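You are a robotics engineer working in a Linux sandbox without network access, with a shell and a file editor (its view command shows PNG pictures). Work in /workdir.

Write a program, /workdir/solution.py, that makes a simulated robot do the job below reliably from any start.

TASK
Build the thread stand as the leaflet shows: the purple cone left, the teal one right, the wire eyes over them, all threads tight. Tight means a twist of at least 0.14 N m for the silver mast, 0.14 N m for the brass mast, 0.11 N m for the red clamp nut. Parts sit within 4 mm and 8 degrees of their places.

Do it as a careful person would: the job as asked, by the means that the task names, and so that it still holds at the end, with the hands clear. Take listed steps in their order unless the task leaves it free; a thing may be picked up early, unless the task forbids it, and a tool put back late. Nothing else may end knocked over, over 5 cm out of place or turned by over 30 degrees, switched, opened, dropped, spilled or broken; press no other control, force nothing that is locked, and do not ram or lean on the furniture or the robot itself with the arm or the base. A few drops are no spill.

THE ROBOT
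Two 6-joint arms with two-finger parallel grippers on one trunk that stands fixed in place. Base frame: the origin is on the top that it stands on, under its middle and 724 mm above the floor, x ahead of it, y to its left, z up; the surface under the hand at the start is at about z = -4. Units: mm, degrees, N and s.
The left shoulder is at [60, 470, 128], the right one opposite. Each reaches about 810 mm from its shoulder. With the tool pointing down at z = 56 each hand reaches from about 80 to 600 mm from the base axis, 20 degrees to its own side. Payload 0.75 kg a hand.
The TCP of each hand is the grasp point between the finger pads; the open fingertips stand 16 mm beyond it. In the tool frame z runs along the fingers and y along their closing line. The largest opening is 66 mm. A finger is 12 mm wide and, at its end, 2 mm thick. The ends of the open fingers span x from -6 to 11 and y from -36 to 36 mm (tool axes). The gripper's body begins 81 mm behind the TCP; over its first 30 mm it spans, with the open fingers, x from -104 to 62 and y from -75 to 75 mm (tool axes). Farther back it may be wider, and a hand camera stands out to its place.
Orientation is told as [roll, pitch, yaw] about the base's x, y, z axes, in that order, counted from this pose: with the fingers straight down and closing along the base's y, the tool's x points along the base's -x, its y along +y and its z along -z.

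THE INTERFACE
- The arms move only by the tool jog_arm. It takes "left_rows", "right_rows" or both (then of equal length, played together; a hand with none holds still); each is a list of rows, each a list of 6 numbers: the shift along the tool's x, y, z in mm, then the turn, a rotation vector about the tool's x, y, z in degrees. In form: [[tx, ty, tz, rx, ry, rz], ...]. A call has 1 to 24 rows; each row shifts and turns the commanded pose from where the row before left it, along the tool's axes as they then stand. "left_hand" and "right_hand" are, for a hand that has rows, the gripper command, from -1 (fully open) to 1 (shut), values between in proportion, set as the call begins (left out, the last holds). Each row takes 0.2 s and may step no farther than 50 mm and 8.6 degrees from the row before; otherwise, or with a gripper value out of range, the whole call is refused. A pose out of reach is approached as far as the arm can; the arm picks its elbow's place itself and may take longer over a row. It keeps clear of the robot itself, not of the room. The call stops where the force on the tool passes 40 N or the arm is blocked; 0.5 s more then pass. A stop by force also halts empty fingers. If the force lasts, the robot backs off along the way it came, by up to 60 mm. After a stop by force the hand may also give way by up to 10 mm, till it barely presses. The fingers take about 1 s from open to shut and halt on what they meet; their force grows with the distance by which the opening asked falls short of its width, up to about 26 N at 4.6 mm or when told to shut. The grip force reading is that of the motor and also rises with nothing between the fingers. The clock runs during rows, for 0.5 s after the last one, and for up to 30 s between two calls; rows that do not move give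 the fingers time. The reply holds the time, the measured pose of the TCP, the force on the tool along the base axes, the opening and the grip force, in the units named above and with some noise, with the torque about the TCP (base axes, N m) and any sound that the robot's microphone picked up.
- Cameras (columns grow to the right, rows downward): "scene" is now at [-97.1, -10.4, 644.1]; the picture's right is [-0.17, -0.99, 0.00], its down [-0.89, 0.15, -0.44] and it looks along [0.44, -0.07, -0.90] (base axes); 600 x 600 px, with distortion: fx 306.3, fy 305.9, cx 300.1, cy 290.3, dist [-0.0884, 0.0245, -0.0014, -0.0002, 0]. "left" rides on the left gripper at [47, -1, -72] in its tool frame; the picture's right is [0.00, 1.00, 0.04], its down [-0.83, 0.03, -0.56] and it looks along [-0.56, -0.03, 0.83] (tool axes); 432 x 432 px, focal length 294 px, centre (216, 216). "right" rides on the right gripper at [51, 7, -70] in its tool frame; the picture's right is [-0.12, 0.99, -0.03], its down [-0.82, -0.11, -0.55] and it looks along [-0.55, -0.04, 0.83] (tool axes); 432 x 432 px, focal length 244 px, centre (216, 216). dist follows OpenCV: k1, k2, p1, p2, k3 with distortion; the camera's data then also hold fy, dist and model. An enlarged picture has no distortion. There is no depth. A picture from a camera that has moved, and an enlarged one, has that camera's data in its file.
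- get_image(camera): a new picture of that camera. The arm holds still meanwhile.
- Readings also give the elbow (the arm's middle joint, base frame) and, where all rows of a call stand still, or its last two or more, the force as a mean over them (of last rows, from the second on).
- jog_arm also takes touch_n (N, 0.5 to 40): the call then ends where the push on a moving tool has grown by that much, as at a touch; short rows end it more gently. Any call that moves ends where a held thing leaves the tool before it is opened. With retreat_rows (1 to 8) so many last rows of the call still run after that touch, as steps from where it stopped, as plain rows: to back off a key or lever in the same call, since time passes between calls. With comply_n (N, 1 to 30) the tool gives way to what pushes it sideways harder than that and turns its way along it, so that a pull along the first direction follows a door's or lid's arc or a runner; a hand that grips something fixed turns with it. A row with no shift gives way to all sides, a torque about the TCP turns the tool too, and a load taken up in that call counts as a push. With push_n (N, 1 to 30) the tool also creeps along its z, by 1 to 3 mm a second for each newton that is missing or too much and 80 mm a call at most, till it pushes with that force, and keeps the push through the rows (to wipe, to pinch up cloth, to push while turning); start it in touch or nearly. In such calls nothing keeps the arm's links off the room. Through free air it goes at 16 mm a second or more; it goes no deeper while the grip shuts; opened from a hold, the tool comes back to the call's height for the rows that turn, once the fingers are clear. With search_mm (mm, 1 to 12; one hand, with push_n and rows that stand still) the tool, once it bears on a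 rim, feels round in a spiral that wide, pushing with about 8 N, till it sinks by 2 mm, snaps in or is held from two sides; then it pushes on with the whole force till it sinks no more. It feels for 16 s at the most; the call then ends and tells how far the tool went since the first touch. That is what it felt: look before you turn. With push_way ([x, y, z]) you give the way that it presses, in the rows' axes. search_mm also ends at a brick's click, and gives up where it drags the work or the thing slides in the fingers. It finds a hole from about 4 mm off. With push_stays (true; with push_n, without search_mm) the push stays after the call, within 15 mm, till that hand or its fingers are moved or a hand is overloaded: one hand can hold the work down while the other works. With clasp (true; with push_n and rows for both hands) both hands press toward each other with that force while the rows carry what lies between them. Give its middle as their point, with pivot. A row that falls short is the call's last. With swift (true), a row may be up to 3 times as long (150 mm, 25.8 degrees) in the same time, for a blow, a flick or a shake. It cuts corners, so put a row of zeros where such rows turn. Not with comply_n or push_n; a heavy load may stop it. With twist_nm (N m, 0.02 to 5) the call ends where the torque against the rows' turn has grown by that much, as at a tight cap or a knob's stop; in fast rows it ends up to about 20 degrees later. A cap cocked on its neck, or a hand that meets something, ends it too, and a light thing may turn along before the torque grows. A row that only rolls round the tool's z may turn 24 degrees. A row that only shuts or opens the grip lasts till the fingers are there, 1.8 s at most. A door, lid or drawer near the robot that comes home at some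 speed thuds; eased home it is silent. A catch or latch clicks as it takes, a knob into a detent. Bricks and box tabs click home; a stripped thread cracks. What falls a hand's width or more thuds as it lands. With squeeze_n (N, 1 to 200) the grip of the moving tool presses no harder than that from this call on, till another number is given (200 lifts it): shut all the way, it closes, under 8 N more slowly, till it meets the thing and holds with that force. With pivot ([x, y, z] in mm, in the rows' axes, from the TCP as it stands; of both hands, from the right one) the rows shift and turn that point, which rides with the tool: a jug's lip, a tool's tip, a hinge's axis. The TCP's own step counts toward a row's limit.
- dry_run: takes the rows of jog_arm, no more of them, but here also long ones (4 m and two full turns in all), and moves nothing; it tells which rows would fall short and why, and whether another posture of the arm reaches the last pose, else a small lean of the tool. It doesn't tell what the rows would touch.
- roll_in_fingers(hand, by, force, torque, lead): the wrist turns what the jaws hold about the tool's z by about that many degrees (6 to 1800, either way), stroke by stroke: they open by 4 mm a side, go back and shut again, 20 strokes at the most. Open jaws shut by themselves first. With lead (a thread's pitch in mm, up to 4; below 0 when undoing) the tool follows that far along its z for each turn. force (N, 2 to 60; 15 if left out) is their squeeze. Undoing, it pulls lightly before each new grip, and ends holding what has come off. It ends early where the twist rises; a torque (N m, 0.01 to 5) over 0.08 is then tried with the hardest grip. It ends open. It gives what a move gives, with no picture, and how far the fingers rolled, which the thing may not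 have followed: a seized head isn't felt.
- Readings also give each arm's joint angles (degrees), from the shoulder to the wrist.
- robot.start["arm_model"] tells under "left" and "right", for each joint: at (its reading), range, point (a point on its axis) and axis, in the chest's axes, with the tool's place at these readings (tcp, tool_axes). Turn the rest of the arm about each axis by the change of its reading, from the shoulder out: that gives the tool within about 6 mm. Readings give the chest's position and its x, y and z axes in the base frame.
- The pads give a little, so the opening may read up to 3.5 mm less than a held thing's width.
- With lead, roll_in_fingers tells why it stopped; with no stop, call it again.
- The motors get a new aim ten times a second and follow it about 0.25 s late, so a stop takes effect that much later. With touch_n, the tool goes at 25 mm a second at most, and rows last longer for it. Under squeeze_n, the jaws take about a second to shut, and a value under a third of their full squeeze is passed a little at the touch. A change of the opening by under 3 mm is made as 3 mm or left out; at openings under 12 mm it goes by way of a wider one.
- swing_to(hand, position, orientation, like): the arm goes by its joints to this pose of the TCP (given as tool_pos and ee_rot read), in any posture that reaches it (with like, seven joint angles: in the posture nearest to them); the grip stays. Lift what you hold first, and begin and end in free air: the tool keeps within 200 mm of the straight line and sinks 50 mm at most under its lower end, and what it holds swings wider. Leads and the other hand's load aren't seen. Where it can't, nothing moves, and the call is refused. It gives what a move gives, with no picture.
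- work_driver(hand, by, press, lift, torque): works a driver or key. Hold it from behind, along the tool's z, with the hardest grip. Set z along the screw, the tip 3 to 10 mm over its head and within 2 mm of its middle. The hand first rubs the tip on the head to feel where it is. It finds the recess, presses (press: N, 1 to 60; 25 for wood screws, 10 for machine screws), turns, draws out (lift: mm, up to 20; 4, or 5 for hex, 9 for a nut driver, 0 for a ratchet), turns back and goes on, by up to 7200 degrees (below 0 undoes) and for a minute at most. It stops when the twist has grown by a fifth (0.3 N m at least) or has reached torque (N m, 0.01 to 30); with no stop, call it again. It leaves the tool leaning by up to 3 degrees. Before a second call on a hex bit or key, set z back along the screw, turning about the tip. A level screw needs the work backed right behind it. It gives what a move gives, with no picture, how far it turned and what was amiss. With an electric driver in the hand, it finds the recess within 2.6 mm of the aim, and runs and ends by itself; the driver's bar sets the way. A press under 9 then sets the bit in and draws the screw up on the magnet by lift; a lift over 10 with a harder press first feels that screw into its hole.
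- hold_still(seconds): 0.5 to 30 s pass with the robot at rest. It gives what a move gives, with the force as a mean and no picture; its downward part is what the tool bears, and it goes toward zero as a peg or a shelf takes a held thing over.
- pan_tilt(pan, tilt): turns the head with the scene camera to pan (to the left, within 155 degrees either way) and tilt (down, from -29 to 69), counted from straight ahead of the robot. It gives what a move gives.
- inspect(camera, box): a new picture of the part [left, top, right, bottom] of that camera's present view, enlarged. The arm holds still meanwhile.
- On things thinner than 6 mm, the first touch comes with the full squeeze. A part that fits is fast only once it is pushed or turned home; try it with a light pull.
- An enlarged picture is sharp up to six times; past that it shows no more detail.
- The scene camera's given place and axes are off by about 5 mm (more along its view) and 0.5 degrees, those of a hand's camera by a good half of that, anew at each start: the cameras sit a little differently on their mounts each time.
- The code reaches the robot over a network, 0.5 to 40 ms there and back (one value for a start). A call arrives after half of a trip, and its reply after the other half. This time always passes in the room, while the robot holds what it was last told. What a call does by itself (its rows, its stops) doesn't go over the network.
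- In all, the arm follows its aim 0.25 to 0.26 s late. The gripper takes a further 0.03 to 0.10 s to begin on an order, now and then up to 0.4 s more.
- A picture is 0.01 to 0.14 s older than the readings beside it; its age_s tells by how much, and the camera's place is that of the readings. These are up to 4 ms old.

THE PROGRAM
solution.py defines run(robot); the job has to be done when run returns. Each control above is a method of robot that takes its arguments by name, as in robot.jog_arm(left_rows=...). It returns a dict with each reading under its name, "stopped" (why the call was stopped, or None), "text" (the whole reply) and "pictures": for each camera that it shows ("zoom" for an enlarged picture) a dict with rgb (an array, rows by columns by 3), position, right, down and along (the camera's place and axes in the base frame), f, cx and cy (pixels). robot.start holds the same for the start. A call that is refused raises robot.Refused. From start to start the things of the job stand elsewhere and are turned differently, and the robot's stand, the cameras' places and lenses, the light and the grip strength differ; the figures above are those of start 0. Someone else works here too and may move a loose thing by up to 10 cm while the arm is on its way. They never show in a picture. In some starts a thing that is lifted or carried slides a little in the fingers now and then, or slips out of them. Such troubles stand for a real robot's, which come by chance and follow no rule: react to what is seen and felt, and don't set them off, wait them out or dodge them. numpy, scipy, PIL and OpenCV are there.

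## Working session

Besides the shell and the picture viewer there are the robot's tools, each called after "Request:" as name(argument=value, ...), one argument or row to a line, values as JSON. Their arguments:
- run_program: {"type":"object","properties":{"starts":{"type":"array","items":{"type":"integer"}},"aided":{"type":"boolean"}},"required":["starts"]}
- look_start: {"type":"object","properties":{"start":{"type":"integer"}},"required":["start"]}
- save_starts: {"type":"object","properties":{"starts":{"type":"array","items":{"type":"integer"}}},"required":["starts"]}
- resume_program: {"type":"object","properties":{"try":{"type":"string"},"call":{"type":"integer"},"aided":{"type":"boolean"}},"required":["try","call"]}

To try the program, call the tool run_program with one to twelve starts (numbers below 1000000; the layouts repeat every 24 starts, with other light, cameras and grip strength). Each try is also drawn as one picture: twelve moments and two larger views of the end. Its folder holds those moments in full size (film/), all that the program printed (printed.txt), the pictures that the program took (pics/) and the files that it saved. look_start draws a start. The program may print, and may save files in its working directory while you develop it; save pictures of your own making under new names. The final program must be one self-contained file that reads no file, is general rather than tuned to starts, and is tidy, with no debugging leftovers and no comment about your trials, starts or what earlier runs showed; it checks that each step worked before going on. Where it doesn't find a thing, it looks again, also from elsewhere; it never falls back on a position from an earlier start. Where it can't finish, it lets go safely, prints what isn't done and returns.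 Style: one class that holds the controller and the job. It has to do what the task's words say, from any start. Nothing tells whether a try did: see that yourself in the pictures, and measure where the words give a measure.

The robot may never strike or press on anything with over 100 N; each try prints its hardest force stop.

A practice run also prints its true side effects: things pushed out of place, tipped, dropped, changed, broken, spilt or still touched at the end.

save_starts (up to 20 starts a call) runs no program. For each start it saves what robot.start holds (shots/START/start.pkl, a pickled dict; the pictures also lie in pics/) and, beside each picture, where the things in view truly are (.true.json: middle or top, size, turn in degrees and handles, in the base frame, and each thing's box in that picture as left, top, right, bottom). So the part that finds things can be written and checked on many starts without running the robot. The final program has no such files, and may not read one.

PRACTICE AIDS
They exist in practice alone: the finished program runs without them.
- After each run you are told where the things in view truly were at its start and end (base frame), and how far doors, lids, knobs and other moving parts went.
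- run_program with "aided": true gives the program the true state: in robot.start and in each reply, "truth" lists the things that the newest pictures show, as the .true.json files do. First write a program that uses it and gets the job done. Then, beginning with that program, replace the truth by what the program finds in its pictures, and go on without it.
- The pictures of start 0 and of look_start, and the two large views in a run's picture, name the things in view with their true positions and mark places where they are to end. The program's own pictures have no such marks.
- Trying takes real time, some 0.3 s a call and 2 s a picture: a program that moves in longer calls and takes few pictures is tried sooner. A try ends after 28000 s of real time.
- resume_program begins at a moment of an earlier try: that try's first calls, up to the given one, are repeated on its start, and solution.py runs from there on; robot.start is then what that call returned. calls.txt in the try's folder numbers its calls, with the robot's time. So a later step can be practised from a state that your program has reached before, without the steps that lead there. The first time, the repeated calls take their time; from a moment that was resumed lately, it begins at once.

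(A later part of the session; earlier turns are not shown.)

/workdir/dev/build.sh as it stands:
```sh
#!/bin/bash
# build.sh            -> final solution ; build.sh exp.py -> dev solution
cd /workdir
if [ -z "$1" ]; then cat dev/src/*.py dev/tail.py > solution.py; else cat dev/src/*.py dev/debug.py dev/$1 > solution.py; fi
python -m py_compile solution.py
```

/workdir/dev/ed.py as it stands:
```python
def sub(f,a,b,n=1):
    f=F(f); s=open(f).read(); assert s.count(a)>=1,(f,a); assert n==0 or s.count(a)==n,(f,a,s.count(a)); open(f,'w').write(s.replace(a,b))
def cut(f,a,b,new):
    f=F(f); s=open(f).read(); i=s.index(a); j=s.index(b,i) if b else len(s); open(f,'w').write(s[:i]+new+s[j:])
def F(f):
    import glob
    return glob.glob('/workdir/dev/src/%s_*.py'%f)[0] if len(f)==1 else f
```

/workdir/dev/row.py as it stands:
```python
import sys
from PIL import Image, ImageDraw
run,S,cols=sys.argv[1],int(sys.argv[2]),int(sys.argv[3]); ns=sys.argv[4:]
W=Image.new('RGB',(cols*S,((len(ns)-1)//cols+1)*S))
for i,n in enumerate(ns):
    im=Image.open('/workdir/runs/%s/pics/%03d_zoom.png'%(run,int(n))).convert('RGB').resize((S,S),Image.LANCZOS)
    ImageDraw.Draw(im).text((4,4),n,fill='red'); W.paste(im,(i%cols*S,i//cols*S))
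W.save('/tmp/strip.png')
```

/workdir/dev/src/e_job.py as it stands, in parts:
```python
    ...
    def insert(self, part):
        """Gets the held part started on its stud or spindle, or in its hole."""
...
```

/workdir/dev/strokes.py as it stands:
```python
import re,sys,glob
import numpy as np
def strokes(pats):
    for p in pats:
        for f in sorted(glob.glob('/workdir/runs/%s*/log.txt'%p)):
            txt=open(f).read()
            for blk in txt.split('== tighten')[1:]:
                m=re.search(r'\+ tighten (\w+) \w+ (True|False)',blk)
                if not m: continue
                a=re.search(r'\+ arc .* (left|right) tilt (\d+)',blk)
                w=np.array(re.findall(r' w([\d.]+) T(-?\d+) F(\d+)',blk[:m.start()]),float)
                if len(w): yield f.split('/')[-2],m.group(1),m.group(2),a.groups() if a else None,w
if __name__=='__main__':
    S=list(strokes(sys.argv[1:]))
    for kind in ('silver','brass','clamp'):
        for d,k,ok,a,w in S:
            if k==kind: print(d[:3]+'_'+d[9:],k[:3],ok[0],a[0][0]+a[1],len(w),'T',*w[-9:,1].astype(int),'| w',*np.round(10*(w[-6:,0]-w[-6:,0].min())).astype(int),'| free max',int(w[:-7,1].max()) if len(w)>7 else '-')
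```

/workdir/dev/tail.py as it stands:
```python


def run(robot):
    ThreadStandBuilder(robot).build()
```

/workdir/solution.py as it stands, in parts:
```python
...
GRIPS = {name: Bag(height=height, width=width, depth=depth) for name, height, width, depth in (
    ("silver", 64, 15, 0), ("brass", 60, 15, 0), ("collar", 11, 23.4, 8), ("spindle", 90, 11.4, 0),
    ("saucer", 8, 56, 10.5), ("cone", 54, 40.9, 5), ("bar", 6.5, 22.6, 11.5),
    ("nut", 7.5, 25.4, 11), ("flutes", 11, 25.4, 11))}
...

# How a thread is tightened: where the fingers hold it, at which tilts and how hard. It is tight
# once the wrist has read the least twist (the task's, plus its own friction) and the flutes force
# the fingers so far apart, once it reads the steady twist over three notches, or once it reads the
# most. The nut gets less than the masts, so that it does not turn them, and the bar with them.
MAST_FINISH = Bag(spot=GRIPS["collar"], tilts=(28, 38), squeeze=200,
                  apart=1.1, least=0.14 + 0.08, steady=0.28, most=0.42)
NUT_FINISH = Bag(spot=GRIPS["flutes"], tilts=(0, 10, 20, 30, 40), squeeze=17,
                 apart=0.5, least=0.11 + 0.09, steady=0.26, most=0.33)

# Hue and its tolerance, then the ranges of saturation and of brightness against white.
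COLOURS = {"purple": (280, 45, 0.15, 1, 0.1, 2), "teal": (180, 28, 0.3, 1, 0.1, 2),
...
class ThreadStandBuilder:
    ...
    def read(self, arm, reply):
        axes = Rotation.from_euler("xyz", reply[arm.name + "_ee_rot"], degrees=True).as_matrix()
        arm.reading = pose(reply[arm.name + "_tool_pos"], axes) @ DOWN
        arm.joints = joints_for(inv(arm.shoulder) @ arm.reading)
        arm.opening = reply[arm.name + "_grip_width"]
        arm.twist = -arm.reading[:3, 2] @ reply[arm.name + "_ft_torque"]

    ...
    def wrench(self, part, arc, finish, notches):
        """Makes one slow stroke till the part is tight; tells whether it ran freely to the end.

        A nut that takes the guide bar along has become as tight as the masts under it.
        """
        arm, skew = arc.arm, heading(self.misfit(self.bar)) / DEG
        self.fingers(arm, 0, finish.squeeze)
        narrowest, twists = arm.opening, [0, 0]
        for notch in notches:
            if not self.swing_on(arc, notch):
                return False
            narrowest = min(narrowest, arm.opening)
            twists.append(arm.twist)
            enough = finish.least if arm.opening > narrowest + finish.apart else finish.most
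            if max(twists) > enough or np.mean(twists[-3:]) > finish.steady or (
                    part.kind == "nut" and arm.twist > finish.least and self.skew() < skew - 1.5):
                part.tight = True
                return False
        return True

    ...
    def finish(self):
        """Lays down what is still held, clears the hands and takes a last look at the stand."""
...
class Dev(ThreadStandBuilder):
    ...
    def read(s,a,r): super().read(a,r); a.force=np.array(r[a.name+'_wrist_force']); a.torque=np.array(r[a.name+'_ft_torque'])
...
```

```bash
cd /workdir; awk '/== tighten #4[0-9][0-9]/{s=1} s' runs/051_start130/log.txt | grep -v "^$" | cut -c1-620 | head -16; grep -E "STAND|FOOT" runs/051_start128/log.txt | sed -E 's/at .*foot//' | cut -c1-60 | tr '\n' ';'
```

```text
== tighten #404 t=452 cpu=59
  #410 look boa 83%/315 foo 93%/283 sil 75%/229 bra 80%/552 sau 65%/160 con 84%/106 | arms 0.0 0.8
+ arc brass mast right tilt 28 deg 262.5
 w21.9 T3 F5, w21.9 T5 F5, w21.9 T-5 F5, w21.9 T12 F6, w21.9 T-1 F5, w21.9 T8 F6, w21.9 T7 F6, w21.9 T10 F7, w21.9 T6 F7, w21.9 T2 F7, w21.9 T7 F8, w21.1 T2 F1, w20.8 T-4 F4, w20.8 T-5 F6, w20.8 T-6 F6, w20.8 T4 F4, w20.8 T-6 F5, w20.8 T1 F5, w20.8 T-1 F5, w20.8 T7 F5, w20.8 T5 F6, w20.8 T8 F4, w20.8 T5 F5, w21.9 T19 F6, w21.9 T22 F6, w21.9 T23 F6, w22.1 T34 F6, w22.4 T23 F7, w22.4 T11 F7, w21.9 T6 F7, w21.1 T9 F6, w21.3 T36 F4, w21.9 T30 F4, w21.9 T16 F15, w20.5 T16 F10, w20.5 T21 F12,!  #478 jog_arm: stopped in row 2 (right hand): the held thing left the tool; the commanded pose is now the measured one
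 w0.0 T4 F1,
  #485 look boa 79%/445 foo 14%/927 d3 sil 22%/275 d5 bra 30%/367 d5 spi 87%/65 sau 81%/123 sau 83%/80 con 89%/176 con 85%/112 bar 91%/364 | arms 0.4 0.6
!  #485 track foot 14->78% [14.1  4.9  0.  -0.   0.  14.4]
  #488 look boa 92%/196 foo 86%/202 sil 78%/173 bra 83%/626 sau 80%/114 con 87%/159 | arms 0.2 0.2
+ #488 STAND brass mast at [-0.1  0.   0.2] tilt [0.1 0. ] foot [60.5  1.2 10.3] 83%
+ tighten brass mast False n 37 w [21.9 21.9 20.5 20.5  0. ] T [30 16 16 21  4] median 7
== tighten #488 t=542 cpu=62
  #493 look boa 84%/286 foo 90%/273 sil 73%/222 bra 84%/542 sau 83%/169 con 84%/97 | arms 0.0 0.5
+ arc brass mast right tilt 28 deg 240.0
 w21.1 T15 F8, w21.3 T46 F9,
  #520 look boa 87%/398 foo 78%/969 sil 74%/305 bra 83%/378 sau 81%/123 sau 69%/79 con 90%/171 con 76%/112 bar 91%/282 | arms 0.4 0.2
  #523 look boa 91%/210 foo 88%/230 sil 77%/175 bra 82%/626 sau 69%/102 con 90%/159 | arms 0.1 0.1
+ #129 STAND silver mast  [45.8  0.4  0.1] 79%;+ #168 STAND silver mast  [45.8  0.7  0.2] 78%;+ #255 STAND silver mast  [45.8  1.3  0.6] 74%;+ #309 STAND brass mast  [45.7  1.   0.6] 87%;+ #371 STAND brass mast  [45.7  1.3  0.5] 85%;+ #450 STAND brass mast  [45.8  1.2  0.5] 81%;+ #524 STAND spindle  [45.7  1.2  0.6] 92%;+ #580 STAND spindle  [45.6  1.   0.6] 90%;+ #634 STAND saucer  [45.7  1.2  0.6] 80%;+ #691 STAND saucer  [45.7  1.1  0.2] 85%;+ #743 STAND purple cone  [45.6  1.3  0.3] 90%;+ #779 FOOT [45.6  1.1  0.5];+ #806 STAND teal cone  [45.6  1.1  0.5] 91%;+ #853 STAND guide bar  [45.6  1.1  0.5] 89%;+ #929 STAND clamp nut  [45.5  1.   0.5] 78%;+ #1109 STAND clamp nut  [48.4  1.9 -0.1] 73%;+ #1206 STAND clamp nut  [48.9  2.1  0. ] 77%;+ #1248 FOOT [49.   2.2  0. ];+ #1310 STAND clamp nut  [49.   2.1 -0. ] 77%;+ #1357 STAND clamp nut  [53.1  2.2 -2.9] 77%;+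 #1404 STAND clamp nut  [53.1  2.  -2.9] 77%;+ #1415 STAND purple cone  [53.1  2.2 -2.9] 90%;+ #1421 STAND teal cone  [53.1  2.1 -2.8] 88%;
```

```bash
cd /workdir; python3 - <<'EOF'
import sys; sys.path.insert(0,'dev')
from strokes import *
S=list(strokes(['031','032','034','039','043','051']))
for kind,st in (('silver',28),('brass',28),('clamp',26)):
    fm=[];
    for d,k,ok,a,w in S:
        if k!=kind: continue
        T=w[:,1]
        if len(T)>14: fm.append(int(T[:-12].max()))
        new=next((i for i in range(len(T)) if np.mean(sorted([0,0,*T[:i+1]])[-3:])>st),None)
        old=next((i for i in range(len(T)) if np.mean([0,0,*T[:i+1]][-3:])>st),len(T)-1)
        if new is not None and new<old: print(d,k,a,'T',*T[max(new-8,0):new+1].astype(int),'|',*T[new+1:new+8].astype(int))
    print(kind,'free max',sorted(fm))
EOF
```

```text
031_start49 silver ('right', '28') T 4 13 15 20 28 18 8 31 39 | 30
032_start65 silver ('left', '28') T 3 11 21 21 8 9 16 24 40 | 36 26
043_start117 silver ('right', '28') T 10 14 18 33 10 3 -7 2 35 | 23
silver free max [4, 7, 7, 8, 8, 9, 9, 9, 10, 10, 10, 11, 11, 11, 12, 12, 12, 12, 12, 13, 13, 13, 13, 13, 14, 14, 16, 16, 18, 18, 20]
051_start130 brass ('right', '28') T 19 22 23 34 23 11 6 9 36 | 30 16 16 21 4
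051_start136 brass ('right', '28') T 0 13 13 18 29 17 6 0 40 | 36 36 19 12 3 33 38
brass free max [3, 7, 8, 9, 9, 9, 9, 9, 9, 10, 10, 10, 11, 11, 11, 11, 12, 13, 13, 13, 14, 14, 15, 15, 15, 16, 17, 19, 21, 22, 29]
051_start134 clamp ('right', '10') T 13 10 23 23 15 3 4 27 29 | 31
clamp free max [4, 7, 9, 9, 9, 9, 9, 10, 10, 10, 11, 11, 11, 11, 11, 11, 12, 12, 12, 13, 13, 13, 13, 14, 14, 15, 15, 16, 18]
```

```bash
cd /workdir; python3 - <<'EOF'
exec(open('dev/ed.py').read())
sub('e','np.mean(twists[-3:]) > finish.steady or (','np.mean(sorted(twists)[-3:]) > finish.firm or (')
cut('a','# How a thread is tightened:','# Hue and its tolerance','''# How a thread is tightened: where the fingers hold it, at which tilts and how hard. It is tight
# once the wrist has read the least twist (the task's, plus its own friction) and the flutes force
# the fingers so far apart, once a stroke's three highest readings are firm, or once one is the
# most. The nut gets less than the masts, so that it does not turn them, and the bar with them.
MAST_FINISH = Bag(spot=GRIPS["collar"], tilts=(28, 38), squeeze=200,
                  apart=1.1, least=0.14 + 0.08, firm=0.28, most=0.42)
NUT_FINISH = Bag(spot=GRIPS["flutes"], tilts=(0, 10, 20, 30, 40), squeeze=17,
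                 apart=0.5, least=0.11 + 0.09, firm=0.26, most=0.33)

''')
EOF
dev/build.sh; awk 'length>100{print FILENAME": "FNR}' solution.py; grep -nE "steady|bonus|open\(|log\(|truth" solution.py; python3 -m pyflakes solution.py 2>&1 | head; cp solution.py dev/final_candidate3.py; wc -l solution.py
```

```text
500:    image = np.log(cv2.GaussianBlur(image.astype(np.float32), (0, 0), 0.8) + 40)
python3.13: No module named pyflakes
1798 solution.py
```

Request:
run_program(
  starts=[135,138,139,152,154,161],
)

```text
start 135: the program ran to its end; ended at 1488 s after 1364 calls; force stops 0; side effects: none; picture: runs/052_start135/film.png
truly, at the start (base frame, mm): thread guide bar middle [194.0, -80.0, 9.0], turned -83.0 degrees; wooden spindle middle [182.0, 93.0, 63.0], turned -34.0 degrees; cone saucer middle [374.0, 166.0, 10.0], turned 118.0 degrees; purple serger cone middle [357.0, -356.0, 54.0], turned -156.0 degrees; wooden spindle middle [208.0, -252.0, 63.0], turned -86.0 degrees; cone saucer middle [265.0, -364.0, 10.0], turned -15.0 degrees; teal serger cone middle [198.0, 217.0, 54.0], turned -108.0 degrees; silver mast middle [379.0, -220.0, 62.0], turned 128.0 degrees; brass mast middle [367.0, 99.0, 63.0], turned 56.0 degrees; red clamp nut middle [136.0, -227.0, 4.0], turned -88.0 degrees; thread stand foot middle [327.0, -70.0, 21.0], turned -86.0 degrees; thread stand parts board middle [281.0, -73.0, 7.0], turned -86.0 degrees; leaflet middle [560.0, -381.0, 124.0], turned -85.0 degrees
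truly, at the end (base frame, mm): thread guide bar middle [346.0, -81.0, 224.0], turned -93.0 degrees; cone saucer middle [317.0, -20.0, 45.0], turned 176.0 degrees; purple serger cone middle [318.0, -20.0, 93.0], turned -74.0 degrees; cone saucer middle [308.0, -136.0, 45.0], turned -44.0 degrees; teal serger cone middle [309.0, -135.0, 93.0], turned -144.0 degrees; silver mast middle [375.0, -83.0, 77.0], turned -104.0 degrees; brass mast middle [375.0, -83.0, 182.0], turned 162.0 degrees; red clamp nut middle [375.0, -83.0, 239.0], turned 158.0 degrees; leaflet middle [560.0, -381.0, 124.0], turned -85.0 degrees; thread stand foot middle [339.0, -80.0, 21.0], turned -94.0 degrees; thread stand parts board middle [281.0, -73.0, 7.0], turned -86.0 degrees; orange t-shirt middle [352.0, -736.0, 18.0], its own corners (two of the hem, then the upper outer ends) [[370.0, -742.0, -7.0], [332.0, -686.0, -7.0], [308.0, -652.0, -3.0], [423.0, -803.0, -7.0]], the middle of its top edge [343.0, -621.0, -7.0], 24% lying open
truly, parts that move: iron heat dial turns from 0 (shut) to 270 (open) degrees: 0 at the start, 0 to 0 on the way, 0 at the end

start 138: the program ran to its end; ended at 1660 s after 1533 calls; force stops 0; side effects: none; picture: runs/052_start138/film.png
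truly, at the start (base frame, mm): thread guide bar middle [126.0, 27.0, 11.0], turned -85.0 degrees; wooden spindle middle [123.0, 131.0, 63.0], turned 36.0 degrees; cone saucer middle [145.0, 274.0, 12.0], turned 160.0 degrees; purple serger cone middle [263.0, 345.0, 43.0], turned -92.0 degrees; wooden spindle middle [170.0, -173.0, 63.0], turned 101.0 degrees; cone saucer middle [221.0, -263.0, 12.0], turned -31.0 degrees; teal serger cone middle [270.0, -145.0, 54.0], turned -150.0 degrees; silver mast middle [333.0, -149.0, 62.0], turned 179.0 degrees; brass mast middle [300.0, 150.0, 63.0], turned 40.0 degrees; red clamp nut middle [277.0, -312.0, 3.0], turned 86.0 degrees; thread stand foot middle [271.0, 11.0, 22.0], turned -82.0 degrees; thread stand parts board middle [228.0, 5.0, 9.0], turned -82.0 degrees; leaflet middle [533.0, -353.0, 127.0], turned -81.0 degrees; iron heat dial middle [722.0, 83.0, 230.0], turned to 0.0 degrees (shut 0.0, open 270.0); iron middle [720.0, 97.0, 227.0], turned -82.0 degrees
truly, at the end (base frame, mm): thread guide bar middle [285.0, 18.0, 218.0], turned -81.0 degrees; cone saucer middle [242.0, 67.0, 45.0], turned 130.0 degrees; purple serger cone middle [241.0, 67.0, 91.0], turned -138.0 degrees; wooden spindle middle [261.0, -43.0, 78.0], turned 131.0 degrees; cone saucer middle [262.0, -43.0, 45.0], turned -51.0 degrees; teal serger cone middle [261.0, -43.0, 91.0], turned -115.0 degrees; silver mast middle [311.0, 21.0, 77.0], turned -4.0 degrees; brass mast middle [311.0, 21.0, 178.0], turned 159.0 degrees; red clamp nut middle [311.0, 21.0, 233.0], turned -33.0 degrees; leaflet middle [533.0, -353.0, 127.0], turned -81.0 degrees; orange t-shirt middle [347.0, -651.0, 20.0], its own corners (two of the hem,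 then the upper outer ends) [[366.0, -656.0, -5.0], [324.0, -603.0, -4.0], [297.0, -571.0, 0.0], [423.0, -713.0, -5.0]], the middle of its top edge [330.0, -538.0, -4.0], 24% lying open
truly, parts that move: iron heat dial turns from 0 (shut) to 270 (open) degrees: 0 at the start, 0 to 0 on the way, 0 at the end

start 139: the program ran to its end; ended at 1002 s after 931 calls; force stops 0; side effects: none; picture: runs/052_start139/film.png
truly, at the start (base frame, mm): thread guide bar middle [165.0, -17.0, 10.0], turned 93.0 degrees; wooden spindle middle [143.0, 145.0, 64.0], turned -108.0 degrees; cone saucer middle [277.0, 305.0, 8.0], turned -159.0 degrees; purple serger cone middle [240.0, 221.0, 55.0], turned 126.0 degrees; wooden spindle middle [160.0, -199.0, 64.0], turned -146.0 degrees; cone saucer middle [238.0, -354.0, 7.0], turned -61.0 degrees; teal serger cone middle [334.0, -274.0, 55.0], turned -134.0 degrees; silver mast middle [315.0, 153.0, 63.0], turned -81.0 degrees; brass mast middle [324.0, -193.0, 64.0], turned -152.0 degrees; red clamp nut middle [98.0, -132.0, 8.0], turned -156.0 degrees; thread stand foot middle [283.0, -21.0, 22.0], turned -87.0 degrees; thread stand parts board middle [237.0, -23.0, 8.0], turned -87.0 degrees; leaflet middle [501.0, -370.0, 126.0], turned -87.0 degrees; iron heat dial middle [737.0, 6.0, 232.0], turned to 0.0 degrees (shut 0.0, open 270.0); iron middle [736.0, 21.0, 229.0], turned -87.0 degrees; cream pillowcase middle [752.0, -383.0, 156.0], its own corners [[625.0, -206.0, 153.0], [626.0, -213.0, 155.0], [624.0, -211.0, 157.0], [632.0, -207.0, 157.0]], 28% lying open
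truly, at the end (base frame, mm): thread guide bar middle [321.0, -20.0, 26.0], turned -85.0 degrees; cone saucer middle [254.0, 35.0, 46.0], turned 28.0 degrees; purple serger cone middle [252.0, 35.0, 94.0], turned 94.0 degrees; cone saucer middle [260.0, -80.0, 46.0], turned 91.0 degrees; teal serger cone middle [260.0, -80.0, 94.0], turned -85.0 degrees; silver mast middle [319.0, -20.0, 78.0], turned -27.0 degrees; brass mast middle [319.0, -20.0, 183.0], turned -60.0 degrees; red clamp nut middle [97.0, -132.0, 7.0], turned -153.0 degrees; leaflet middle [501.0, -370.0, 126.0], turned -87.0 degrees; orange t-shirt middle [292.0, -687.0, 19.0], its own corners (two of the hem, then the upper outer ends) [[310.0, -694.0, -6.0], [273.0, -637.0, -6.0], [250.0, -602.0, -2.0], [362.0, -756.0, -6.0]], the middle of its top edge [286.0, -572.0, -6.0], 24% lying open; thread stand foot middle [283.0, -21.0, 22.0], turned -88.0 degrees
truly, parts that move: iron heat dial turns from 0 (shut) to 270 (open) degrees: 0 at the start, 0 to 0 on the way, 0 at the end
Mishap: the guide bar has left the fingers.
Mishap: no hand can take the guide bar to its seat.
Mishap: no hand can take the guide bar to its seat.
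Mishap: no hand can take the guide bar to its seat.
Mishap: no hand can take the guide bar to its seat.
Mishap: no hand can take the guide bar to its seat.
Mishap: no hand can take the guide bar to its seat.
Mishap: no hand can take the guide bar to its seat.
Mishap: no hand can take the guide bar to its seat.
Not done: the guide bar is not fast in its place.
Not done: the clamp nut is not fast in its place.

start 152: the program ran to its end; ended at 1500 s after 1383 calls; force stops 0; side effects: none; picture: runs/052_start152/film.png
truly, at the start (base frame, mm): thread guide bar middle [157.0, 7.0, 9.0], turned 96.0 degrees; wooden spindle middle [112.0, 168.0, 63.0], turned -78.0 degrees; cone saucer middle [188.0, 355.0, 5.0], turned 92.0 degrees; purple serger cone middle [171.0, 235.0, 54.0], turned 137.0 degrees; wooden spindle middle [187.0, -170.0, 63.0], turned -117.0 degrees; cone saucer middle [240.0, -312.0, 8.0], turned -168.0 degrees; teal serger cone middle [371.0, -242.0, 54.0], turned 79.0 degrees; silver mast middle [295.0, 164.0, 62.0], turned -49.0 degrees; brass mast middle [365.0, -120.0, 63.0], turned 122.0 degrees; red clamp nut middle [285.0, -208.0, 12.0], turned 70.0 degrees; thread stand foot middle [278.0, 27.0, 21.0], turned -78.0 degrees; thread stand parts board middle [234.0, 18.0, 7.0], turned -78.0 degrees; leaflet middle [563.0, -284.0, 124.0], turned -79.0 degrees; iron heat dial middle [721.0, 130.0, 232.0], turned to 0.0 degrees (shut 0.0, open 270.0); iron middle [718.0, 144.0, 228.0], turned -78.0 degrees
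truly, at the end (base frame, mm): thread guide bar middle [289.0, 28.0, 224.0], turned -78.0 degrees; cone saucer middle [246.0, 79.0, 45.0], turned -75.0 degrees; purple serger cone middle [247.0, 80.0, 92.0], turned 139.0 degrees; wooden spindle middle [265.0, -34.0, 79.0], turned -74.0 degrees; cone saucer middle [265.0, -34.0, 45.0], turned -71.0 degrees; teal serger cone middle [264.0, -34.0, 92.0], turned 153.0 degrees; silver mast middle [317.0, 34.0, 77.0], turned -112.0 degrees; brass mast middle [317.0, 34.0, 182.0], turned 89.0 degrees; red clamp nut middle [317.0, 34.0, 239.0], turned 145.0 degrees; orange t-shirt middle [399.0, -628.0, 18.0], its own corners (two of the hem, then the upper outer ends) [[418.0, -632.0, -7.0], [372.0, -582.0, -7.0], [343.0, -552.0, -3.0], [479.0, -685.0, -7.0]], the middle of its top edge [373.0, -516.0, -7.0], 24% lying open; leaflet middle [563.0, -284.0, 124.0], turned -79.0 degrees; thread stand foot middle [282.0, 28.0, 21.0], turned -80.0 degrees
truly, parts that move: iron heat dial turns from 0 (shut) to 270 (open) degrees: 0 at the start, 0 to 0 on the way, 0 at the end

start 154: the program ran to its end; ended at 1202 s after 1132 calls; force stops 0; side effects: none; picture: runs/052_start154/film.png
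truly, at the start (base frame, mm): thread guide bar middle [140.0, -131.0, 7.0], turned -88.0 degrees; wooden spindle middle [130.0, 85.0, 59.0], turned -163.0 degrees; cone saucer middle [352.0, 219.0, 3.0], turned 75.0 degrees; purple serger cone middle [230.0, 212.0, 51.0], turned -137.0 degrees; wooden spindle middle [165.0, -226.0, 59.0], turned 72.0 degrees; cone saucer middle [228.0, -311.0, 8.0], turned 116.0 degrees; teal serger cone middle [311.0, -446.0, 9.0], turned 2.0 degrees; silver mast middle [306.0, 119.0, 58.0], turned 173.0 degrees; brass mast middle [344.0, -180.0, 59.0], turned -105.0 degrees; red clamp nut middle [216.0, -246.0, 10.0], turned 150.0 degrees; leaflet middle [521.0, -432.0, 123.0], turned -84.0 degrees; cream pillowcase middle [764.0, -384.0, 153.0], its own corners [[628.0, -213.0, 150.0], [629.0, -220.0, 152.0], [627.0, -219.0, 154.0], [635.0, -214.0, 155.0]], 28% lying open; orange t-shirt middle [321.0, -711.0, 16.0], its own corners (two of the hem, then the upper outer ends) [[339.0, -717.0, -9.0], [300.0, -663.0, -9.0], [274.0, -629.0, -5.0], [394.0, -777.0, -9.0]], the middle of its top edge [309.0, -597.0, -8.0], 24% lying open; ironing board middle [758.0, -288.0, -291.0], turned -84.0 degrees
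truly, at the end (base frame, mm): thread guide bar middle [284.0, -47.0, 215.0], turned -83.0 degrees; wooden spindle middle [245.0, 7.0, 74.0], turned -164.0 degrees; cone saucer middle [245.0, 7.0, 41.0], turned 13.0 degrees; purple serger cone middle [244.0, 8.0, 88.0], turned -159.0 degrees; wooden spindle middle [256.0, -105.0, 74.0], turned 99.0 degrees; cone saucer middle [257.0, -105.0, 41.0], turned 76.0 degrees; teal serger cone middle [257.0, -105.0, 88.0], turned 127.0 degrees; silver mast middle [310.0, -43.0, 73.0], turned -135.0 degrees; brass mast middle [310.0, -43.0, 174.0], turned -25.0 degrees; red clamp nut middle [310.0, -43.0, 230.0], turned -172.0 degrees; leaflet middle [521.0, -432.0, 123.0], turned -84.0 degrees; orange t-shirt middle [321.0, -711.0, 15.0], its own corners (two of the hem, then the upper outer ends) [[339.0, -717.0, -9.0], [299.0, -663.0, -9.0], [274.0, -629.0, -4.0], [394.0, -777.0, -9.0]], the middle of its top edge [309.0, -593.0, -8.0], 24% lying open; thread stand foot middle [276.0, -47.0, 18.0], turned -84.0 degrees; thread stand parts board middle [231.0, -51.0, 5.0], turned -84.0 degrees
truly, parts that move: iron heat dial turns from 0 (shut) to 270 (open) degrees: 0 at the start, 0 to 0 on the way, 0 at the end

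start 161: the program ran to its end; ended at 1345 s after 1159 calls; force stops 0; side effects: none; picture: runs/052_start161/film.png
truly, at the start (base frame, mm): thread guide bar middle [141.0, -49.0, 11.0], turned 99.0 degrees; wooden spindle middle [92.0, 136.0, 67.0], turned 135.0 degrees; cone saucer middle [263.0, 277.0, 12.0], turned -134.0 degrees; purple serger cone middle [197.0, 261.0, 58.0], turned -97.0 degrees; wooden spindle middle [175.0, -209.0, 67.0], turned 40.0 degrees; cone saucer middle [290.0, -370.0, 0.0], turned 61.0 degrees; teal serger cone middle [295.0, -197.0, 58.0], turned 10.0 degrees; silver mast middle [269.0, 159.0, 65.0], turned 83.0 degrees; brass mast middle [336.0, -173.0, 66.0], turned -2.0 degrees; red clamp nut middle [142.0, -188.0, 15.0], turned -171.0 degrees; leaflet middle [551.0, -323.0, 126.0], turned -76.0 degrees; thread stand foot middle [265.0, -4.0, 23.0], turned -76.0 degrees; thread stand parts board middle [220.0, -15.0, 9.0], turned -76.0 degrees; iron middle [701.0, 121.0, 228.0], turned -76.0 degrees; orange t-shirt middle [398.0, -658.0, 19.0], its own corners (two of the hem, then the upper outer ends) [[417.0, -661.0, -5.0], [370.0, -612.0, -5.0], [341.0, -582.0, -1.0], [479.0, -712.0, -6.0]], the middle of its top edge [370.0, -546.0, -5.0], 24% lying open; cream pillowcase middle [793.0, -273.0, 156.0], its own corners [[635.0, -122.0, 154.0], [637.0, -129.0, 155.0], [635.0, -128.0, 157.0], [642.0, -122.0, 158.0]], 28% lying open
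truly, at the end (base frame, mm): thread guide bar middle [273.0, 1.0, 232.0], turned -74.0 degrees; cone saucer middle [225.0, 49.0, 48.0], turned -75.0 degrees; purple serger cone middle [225.0, 49.0, 97.0], turned -110.0 degrees; wooden spindle middle [255.0, -65.0, 83.0], turned 67.0 degrees; cone saucer middle [256.0, -65.0, 48.0], turned 43.0 degrees; teal serger cone middle [256.0, -65.0, 97.0], turned 73.0 degrees; silver mast middle [301.0, 9.0, 81.0], turned 82.0 degrees; brass mast middle [301.0, 9.0, 189.0], turned -116.0 degrees; red clamp nut middle [301.0, 9.0, 247.0], turned 131.0 degrees; leaflet middle [551.0, -323.0, 126.0], turned -76.0 degrees; orange t-shirt middle [398.0, -658.0, 19.0], its own corners (two of the hem, then the upper outer ends) [[417.0, -661.0, -5.0], [370.0, -612.0, -5.0], [341.0, -582.0, -1.0], [479.0, -712.0, -6.0]], the middle of its top edge [370.0, -546.0, -5.0], 24% lying open
truly, parts that move: iron heat dial turns from 0 (shut) to 270 (open) degrees: 0 at the start, 0 to 0 on the way, 0 at the end
```

```bash
cd /workdir; tail -90 runs/052_start139/calls.txt | awk '{printf "%s:%s:%s ", $1,$2,substr($4,1,3)}'; echo; ls runs/052_start139/pics/*.png | sed 's/.*\///; s/_zoom//; s/.png//' | sort -n | tail -75 | tr '\n' ' '
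```

```text
842:887.4:ins 843:892.4:jog 844:893.7:jog 845:893.7:ins 846:893.8:ins 847:893.9:ins 848:894.3:dry 849:898.4:jog 850:901.4:jog 851:902.9:jog 852:904.4:jog 853:904.5:get 854:904.5:ins 855:904.6:ins 856:905.8:jog 857:906.7:jog 858:907.7:jog 859:909.0:jog 860:910.0:jog 861:910.9:jog 862:911.8:jog 863:912.8:jog 864:914.3:jog 865:916.3:jog 866:916.3:ins 867:916.4:ins 868:916.4:ins 869:917.0:dry 870:922.0:jog 871:927.5:jog 872:928.9:jog 873:931.2:jog 874:931.2:ins 875:931.3:ins 876:931.3:ins 877:935.2:jog 878:938.5:jog 879:940.3:jog 880:940.3:ins 881:940.4:ins 882:940.4:ins 883:940.6:ins 884:940.7:ins 885:940.7:ins 886:940.8:ins 887:940.8:ins 888:940.9:ins 889:941.0:ins 890:941.0:ins 891:950.0:ins 892:950.1:ins 893:960.8:ins 894:960.9:ins 895:960.9:ins 896:961.0:ins 897:961.0:ins 898:972.0:ins 899:975.5:ins 900:975.6:ins 901:975.6:ins 902:978.8:ins 903:978.9:ins 904:979.0:ins 905:982.4:ins 906:982.4:ins 907:982.5:ins 908:985.7:ins 909:985.8:ins 910:985.8:ins 911:989.2:ins 912:989.2:ins 913:989.3:ins 914:992.6:ins 915:992.7:ins 916:992.8:ins 917:996.3:ins 918:996.3:ins 919:996.4:ins 920:999.5:ins 921:999.6:ins 922:999.6:ins 923:1000.4:ins 924:1000.5:ins 925:1000.5:ins 926:1001.0:ins 927:1001.0:ins 928:1001.0:ins 929:1001.8:ins 930:1001.9:ins 931:1001.9:ins 
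874 875 877 878 879 888 889 890 891 892 893 896 897 898 905_right 906 907 918 919 920 926 927 928 932 933 934 935 936 937 938 939 940 941 942 943 945 946 947 948 949 950 951 952 953 954 955 956 957 958 959 960 961 962 963 964 965 966 967 968 969 970 971 972 973 974 975 976 978 979 980 981 982 983 984 985 
```

View /workdir/runs/052_start139/film.png

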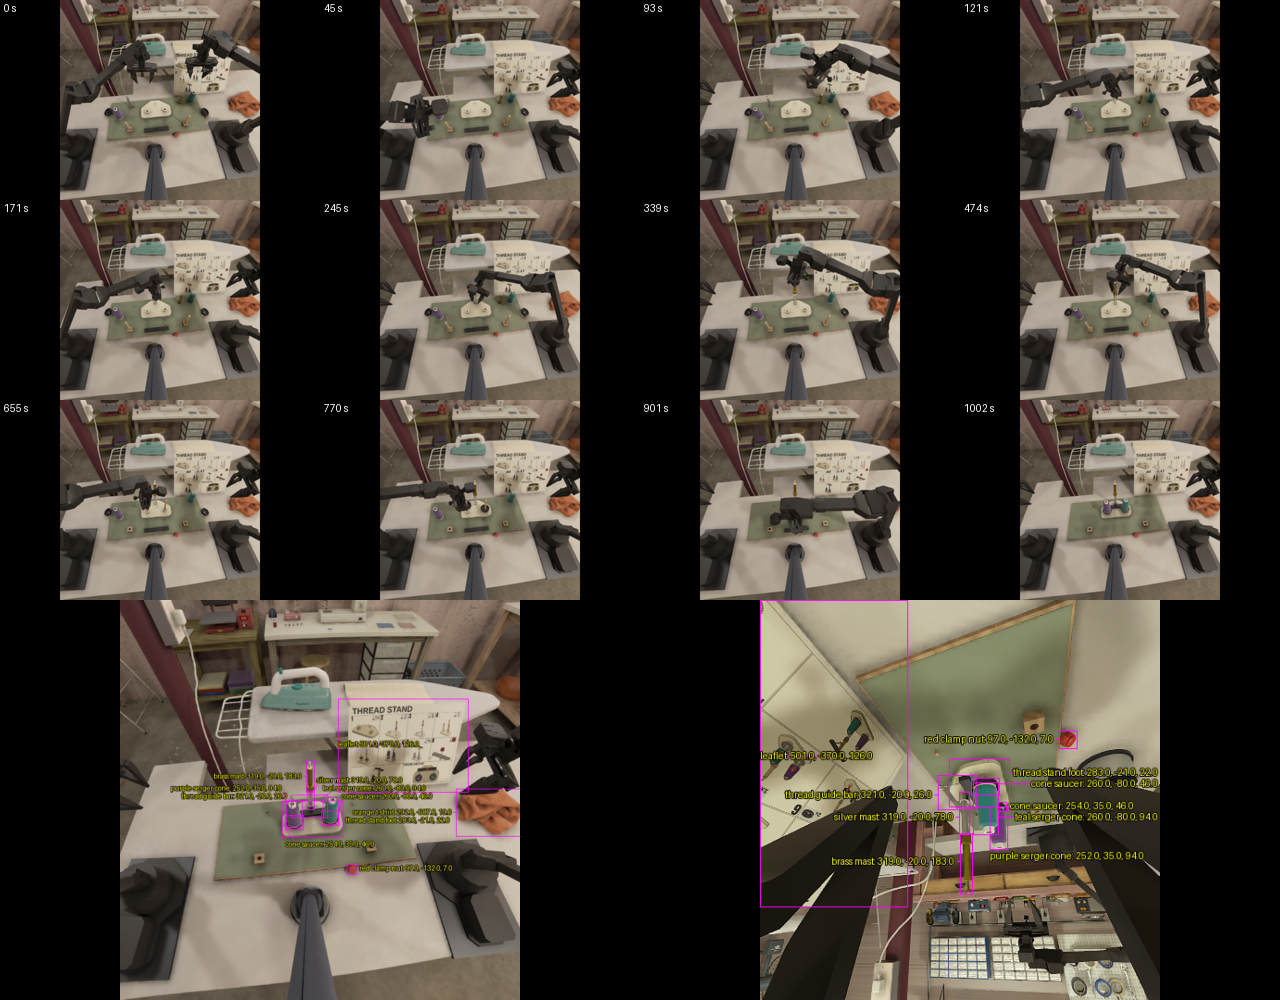

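```bash
cd /workdir; rm -f /tmp/strip.png; python3 dev/row.py 052_start139 360 4 907 918 919 920  926 927 928 933  945 946 983 985 && echo ok
```

```text
ok
```

View /tmp/strip.png

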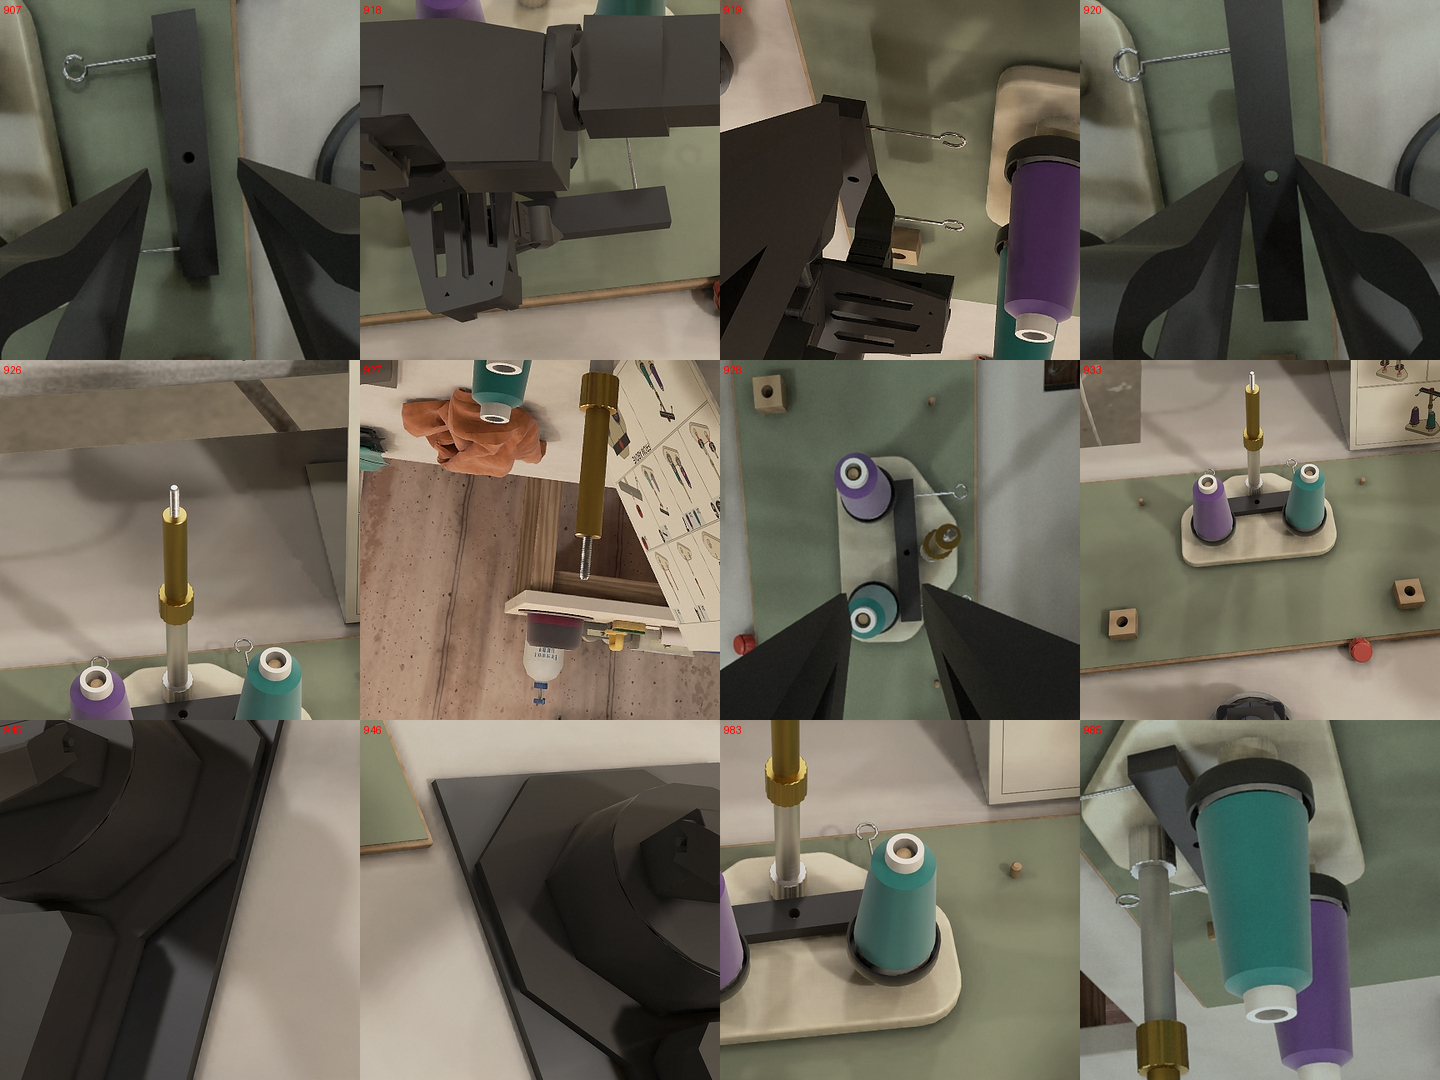

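```bash
cd /workdir; grep -l "left the fingers" runs/*/printed.txt | while read f; do echo "$f: $(grep 'left the fingers' $f | tr '\n' ' ')"; done; ls -d runs/*/ | wc -l; cat runs/045_start133/printed.txt; awk '$1>=850 && $1<=1010{printf "%s:%s:%s ", $1,$2,substr($4,1,3)}' runs/045_start133/calls.txt; echo; cat runs/052_start139/pics/920_zoom.json; echo; cat runs/052_start139/pics/928_zoom.json; ls runs/052_start139/film
```

```text
runs/024_start30/printed.txt: Mishap: the teal cone has left the fingers. Mishap: the clamp nut has left the fingers. 
runs/024_start39/printed.txt: Mishap: the guide bar has left the fingers. 
runs/028_start48/printed.txt: Mishap: the purple cone has left the fingers. 
runs/028_start67/printed.txt: Mishap: the guide bar has left the fingers. 
runs/029_start11/printed.txt: Mishap: the brass mast has left the fingers. Mishap: the spindle has left the fingers. Mishap: the saucer has left the fingers. Mishap: the purple cone has left the fingers. 
runs/029_start12/printed.txt: Mishap: the spindle has left the fingers. Mishap: the saucer has left the fingers. Mishap: the purple cone has left the fingers. 
runs/029_start5/printed.txt: Mishap: the spindle has left the fingers. Mishap: the saucer has left the fingers. Mishap: the purple cone has left the fingers. Mishap: the guide bar has left the fingers. Mishap: the clamp nut has left the fingers. 
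runs/029_start7/printed.txt: Mishap: the brass mast has left the fingers. 
runs/043_start120/printed.txt: Mishap: the guide bar has left the fingers. 
runs/045_start133/printed.txt: Mishap: the guide bar has left the fingers. 
runs/052_start139/printed.txt: Mishap: the guide bar has left the fingers. 
144
Mishap: the guide bar is not where it was.
Mishap: the guide bar has left the fingers.
850:829.2:ins 851:829.3:ins 852:829.3:ins 853:831.3:jog 854:832.9:jog 855:834.4:jog 856:835.9:jog 857:837.4:jog 858:838.9:jog 859:840.2:jog 860:842.6:jog 861:842.6:ins 862:842.6:ins 863:842.7:ins 864:843.2:ins 865:843.3:ins 866:843.3:ins 867:845.5:jog 868:848.6:jog 869:851.7:jog 870:853.0:jog 871:853.0:ins 872:853.1:ins 873:853.1:ins 874:854.0:dry 875:854.2:dry 876:858.3:jog 877:859.8:jog 878:859.8:get 879:859.8:ins 880:859.9:ins 881:861.1:jog 882:862.4:jog 883:863.3:jog 884:864.2:jog 885:865.1:jog 886:866.7:jog 887:868.6:jog 888:868.6:ins 889:868.6:ins 890:868.7:ins 891:869.3:dry 892:869.4:dry 893:873.4:jog 894:877.0:jog 895:877.9:jog 896:878.8:jog 897:879.7:jog 898:881.2:jog 899:882.8:jog 900:884.1:jog 901:884.1:ins 902:884.1:ins 903:884.2:ins 904:884.8:ins 905:884.8:ins 906:884.8:ins 907:889.3:jog 908:893.2:jog 909:894.7:jog 910:894.7:ins 911:894.8:ins 912:894.8:ins 913:895.3:dry 914:898.3:jog 915:899.8:jog 916:899.8:get 917:899.8:ins 918:899.9:ins 919:900.8:ins 920:932.1:jog 921:934.3:jog 922:934.3:ins 923:934.3:ins 924:934.4:ins 925:936.9:jog 926:938.2:jog 927:938.2:ins 928:938.3:ins 929:938.3:ins 930:938.5:ins 931:938.6:ins 932:938.6:ins 933:938.6:ins 934:938.7:ins 935:938.7:ins 936:938.8:ins 937:938.8:ins 938:948.1:ins 939:948.4:dry 940:953.5:jog 941:956.4:jog 942:959.3:jog 943:960.7:jog 944:962.2:jog 945:962.2:get 946:962.3:ins 947:962.3:ins 948:963.9:jog 949:964.8:jog 950:965.7:jog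 951:966.6:jog 952:967.5:jog 953:968.4:jog 954:969.4:jog 955:970.3:jog 956:971.8:jog 957:973.7:jog 958:973.7:ins 959:973.8:ins 960:973.8:ins 961:974.3:dry 962:977.2:jog 963:978.5:jog 964:980.8:jog 965:980.8:ins 966:980.9:ins 967:980.9:ins 968:983.9:jog 969:987.8:jog 970:989.6:jog 971:989.6:ins 972:989.6:ins 973:989.6:ins 974:989.9:ins 975:989.9:ins 976:989.9:ins 977:990.0:ins 978:990.0:ins 979:990.0:ins 980:990.1:ins 981:990.1:ins 982:997.3:ins 983:997.6:dry 984:1002.4:jog 985:1006.0:jog 986:1008.7:jog 987:1010.2:jog 988:1010.2:get 989:1010.2:ins 990:1010.3:ins 991:1011.4:jog 992:1012.4:jog 993:1013.3:jog 994:1014.6:jog 995:1015.5:jog 996:1016.4:jog 997:1017.3:jog 998:1018.3:jog 999:1019.2:jog 1000:1020.1:jog 1001:1021.0:jog 1002:1022.5:jog 1003:1024.4:jog 1004:1024.5:ins 1005:1024.5:ins 1006:1024.5:ins 1007:1025.0:dry 1008:1027.9:jog 1009:1030.6:jog 1010:1032.3:jog 
{"position": [141.2, -36.9, 145.2], "right": [-0.9968, 0.06, -0.0527], "down": [0.0519, 0.9884, 0.1423], "along": [0.0607, 0.1391, -0.9884], "f": 241.7, "cx": 218.0, "cy": 214.0, "age_s": 0.097}
{"position": [298.9, -39.4, 460.1], "right": [0.9915, 0.0245, -0.1273], "down": [0.0447, -0.9864, 0.158], "along": [-0.1217, -0.1623, -0.9792], "f": 466.5, "cx": 178.9, "cy": 322.8, "age_s": 0.095}00_0s.png
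01_45s.png
02_93s.png
03_121s.png
04_171s.png
05_245s.png
06_339s.png
07_474s.png
08_655s.png
09_770s.png
10_901s.png
11_1002s.png
```

```bash
cd /workdir; cat dev/drop.py | head -20; for r in 043_start120 028_start67 024_start39 028_start48 024_start30; do echo "#### $r"; grep -B7 -A1 -E "^!! .*left the fingers" runs/$r/log.txt | grep -v " look " | cut -c1-230; grep -A12 -E "^!! .*left the fingers" runs/$r/log.txt | grep find | cut -c1-120; done
```

```text
class Drop(Dev):
    def bring(s,part,goal,rise=0):
        i=[k for k,p in enumerate(s.parts) if p is part][0]
        if i in s.todrop and rise and (way:=s.delivery(part,goal,rise)):
            s.todrop.remove(i); arm=way.arm; j=arm.joints; path=[]
            for q in s.route(arm,shift(z=rise+15)@way.tool): path+=list(s.sweep(j,q)); j=q
            s.follow(arm,np.array(path[:min(s.rng.integers(2,9),len(path)-2)]))
            log('!  DROP',part.name,s.middle(part).round()); s.fingers(arm,min(arm.opening+7,66)); s.jog(arm,np.zeros((3,6))); s.fingers(arm,0)
        super().bring(part,goal,rise)
    def install(s,p): return p.kind!='nut' and super().install(p) or p.kind=='nut' and s.nut_only(p)
    def screw(s,p):
        if p.kind=='nut': raise SystemExit
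        super().screw(p)
    def nut_only(s,p):
        try: return Dev.install(s,p)
        except SystemExit: log('!  NUT ON'); return True
def run(robot):
    B=Drop(Spy(robot)); B.rng=np.random.default_rng(int(abs(sum(robot.start['left_tool_pos'])*10)))
    B.todrop=[int(B.rng.integers(0,2)),int(B.rng.integers(2,4)),int(B.rng.integers(4,6)),int(B.rng.integers(6,8)),8,9]; B.build()
#### 043_start120
    guide bar at [-194.6   -3.1 -179.8] tilt [0.1 0.7] yaw -178.9 in hand [-1.4  0.1 18.9] [11.4 -0.4] F [-0.4 -0.4 -3.4]
    guide bar at [ 3.5 -3.9 34.5] tilt [ 0.  -1.3] yaw -0.2 in hand [-1.7 -0.  24.2] [10.3 -0.5] F [-4.4 -6.  -5.8]
  settle [10.   7.2  3.3  2.6  2.5  2.7  1.4  1.2  1.2]
    guide bar at [ 0.1  0.4 27. ] tilt [ 0.  -0.2] yaw 0.2 in hand [-1.7 -0.  24.3] [10.3 -0.4] F [2.8 3.7 2.4]
!  #966 jog_arm: stopped in row 4 (right hand): the held thing left the tool; the commanded pose is now the measured one
!! #966 the guide bar has left the fingers ['mount', 'insert', 'glide', 'follow']
#### 028_start67
+ #821 STAND teal cone at [-1.4 -0.4 -0.2] tilt [-0.1 -0. ] foot [45.3 -1.  -0.9] 89%
== guide bar #821 t=881 cpu=104
+ plan guide bar right tilt 12 cost 11.8
    guide bar at [-180.3    6.6 -178.2] tilt [-0.1  0.2] yaw -179.1 in hand [-1.7  0.  18.8] [12.  0.] F [ 0.3  1.  -3.5]
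!  #847 jog_arm: heard: thud / stopped in row 8 (right hand): the held thing left the tool; the commanded pose is now the measured one
!! #847 the guide bar has left the fingers ['mount', 'bring', 'travel', 'follow']
!  #867 find guide bar scene True 90% [-89.   7.  13.] lean 9 
#### 024_start39
+ #759 STAND guide bar at [ -39.6  226.  -213.3] tilt [ 0.  -0.2] yaw 0.1 foot [45.7 -0.  -0.2] 87%
== guide bar #759 t=824 cpu=113
+ plan guide bar left tilt 36 cost 15.2
!  #780 jog_arm: stopped in row 7 (left hand): the held thing left the tool; the commanded pose is now the measured one
!! #780 the guide bar has left the fingers ['mount', 'lift', 'glide', 'follow']
!  #799 find guide bar scene True 93% [ 13. 227.   6.] lean 0 
#### 028_start48
+ #797 STAND saucer at [-0.5  0.1  0. ] tilt [-0.1 -0.1] foot [45.5 -0.7 -0.2] 84%
== purple cone #797 t=786 cpu=91
+ plan purple cone left tilt 0 cost 1.4
    purple cone at [ 43.7 267.6  -3.3] tilt [-0.2 -1.5] in hand [-0.2  1.5 72.7] [-0.2 -1.4] F [ 0.3  1.1 -3.1]
!  #830 jog_arm: stopped in row 4 (left hand): the held thing left the tool; the commanded pose is now the measured one
!! #830 the purple cone has left the fingers ['mount', 'bring', 'travel', 'follow']
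!  #849 find purple cone scene True 80% [104. 387.   9.] lean 95 
#### 024_start30
+ #752 STAND purple cone at [ 0.2  0.9 -0.2] tilt [0.1 0.1] foot [46.5  1.   0.5] 90%
== teal cone #752 t=826 cpu=109
+ plan teal cone right tilt 0 cost 1.5
    teal cone at [ -68.3 -182.4   -4.5] tilt [0.1 0. ] in hand [ 0.8  0.1 73.6] [-0.2 -0.2] F [ 0.2  0.5 -3.2]
!  #778 jog_arm: stopped in row 5 (right hand): the held thing left the tool; the commanded pose is now the measured one
!! #778 the teal cone has left the fingers ['mount', 'bring', 'travel', 'follow']
--
+ plan clamp nut right tilt 60 cost 11.6
!  #934 track clamp nut 53->61% [-6.4 -0.  -0.3  1.6 30.9  5.8]
!  #948 weak clamp nut 50%
    clamp nut at [  64.1  130.7 -187.1] tilt [ 19.5 -38.8] in hand [ 1.9 -0.4 14.8] [-52.3  -0.1] F [-0.6 -0.4 -2. ]
!  #952 jog_arm: heard: thud / stopped in row 8 (left hand): the held thing left the tool; the commanded pose is now the measured one
!! #952 the clamp nut has left the fingers ['mount', 'lay_down', 'bring', 'travel', 'follow']
!  #797 find teal cone scene True 96% [  50. -217.   51.] lean 0 
!  #972 find clamp nut scene True 64% [ 93. 303.  13.] lean 87 
```

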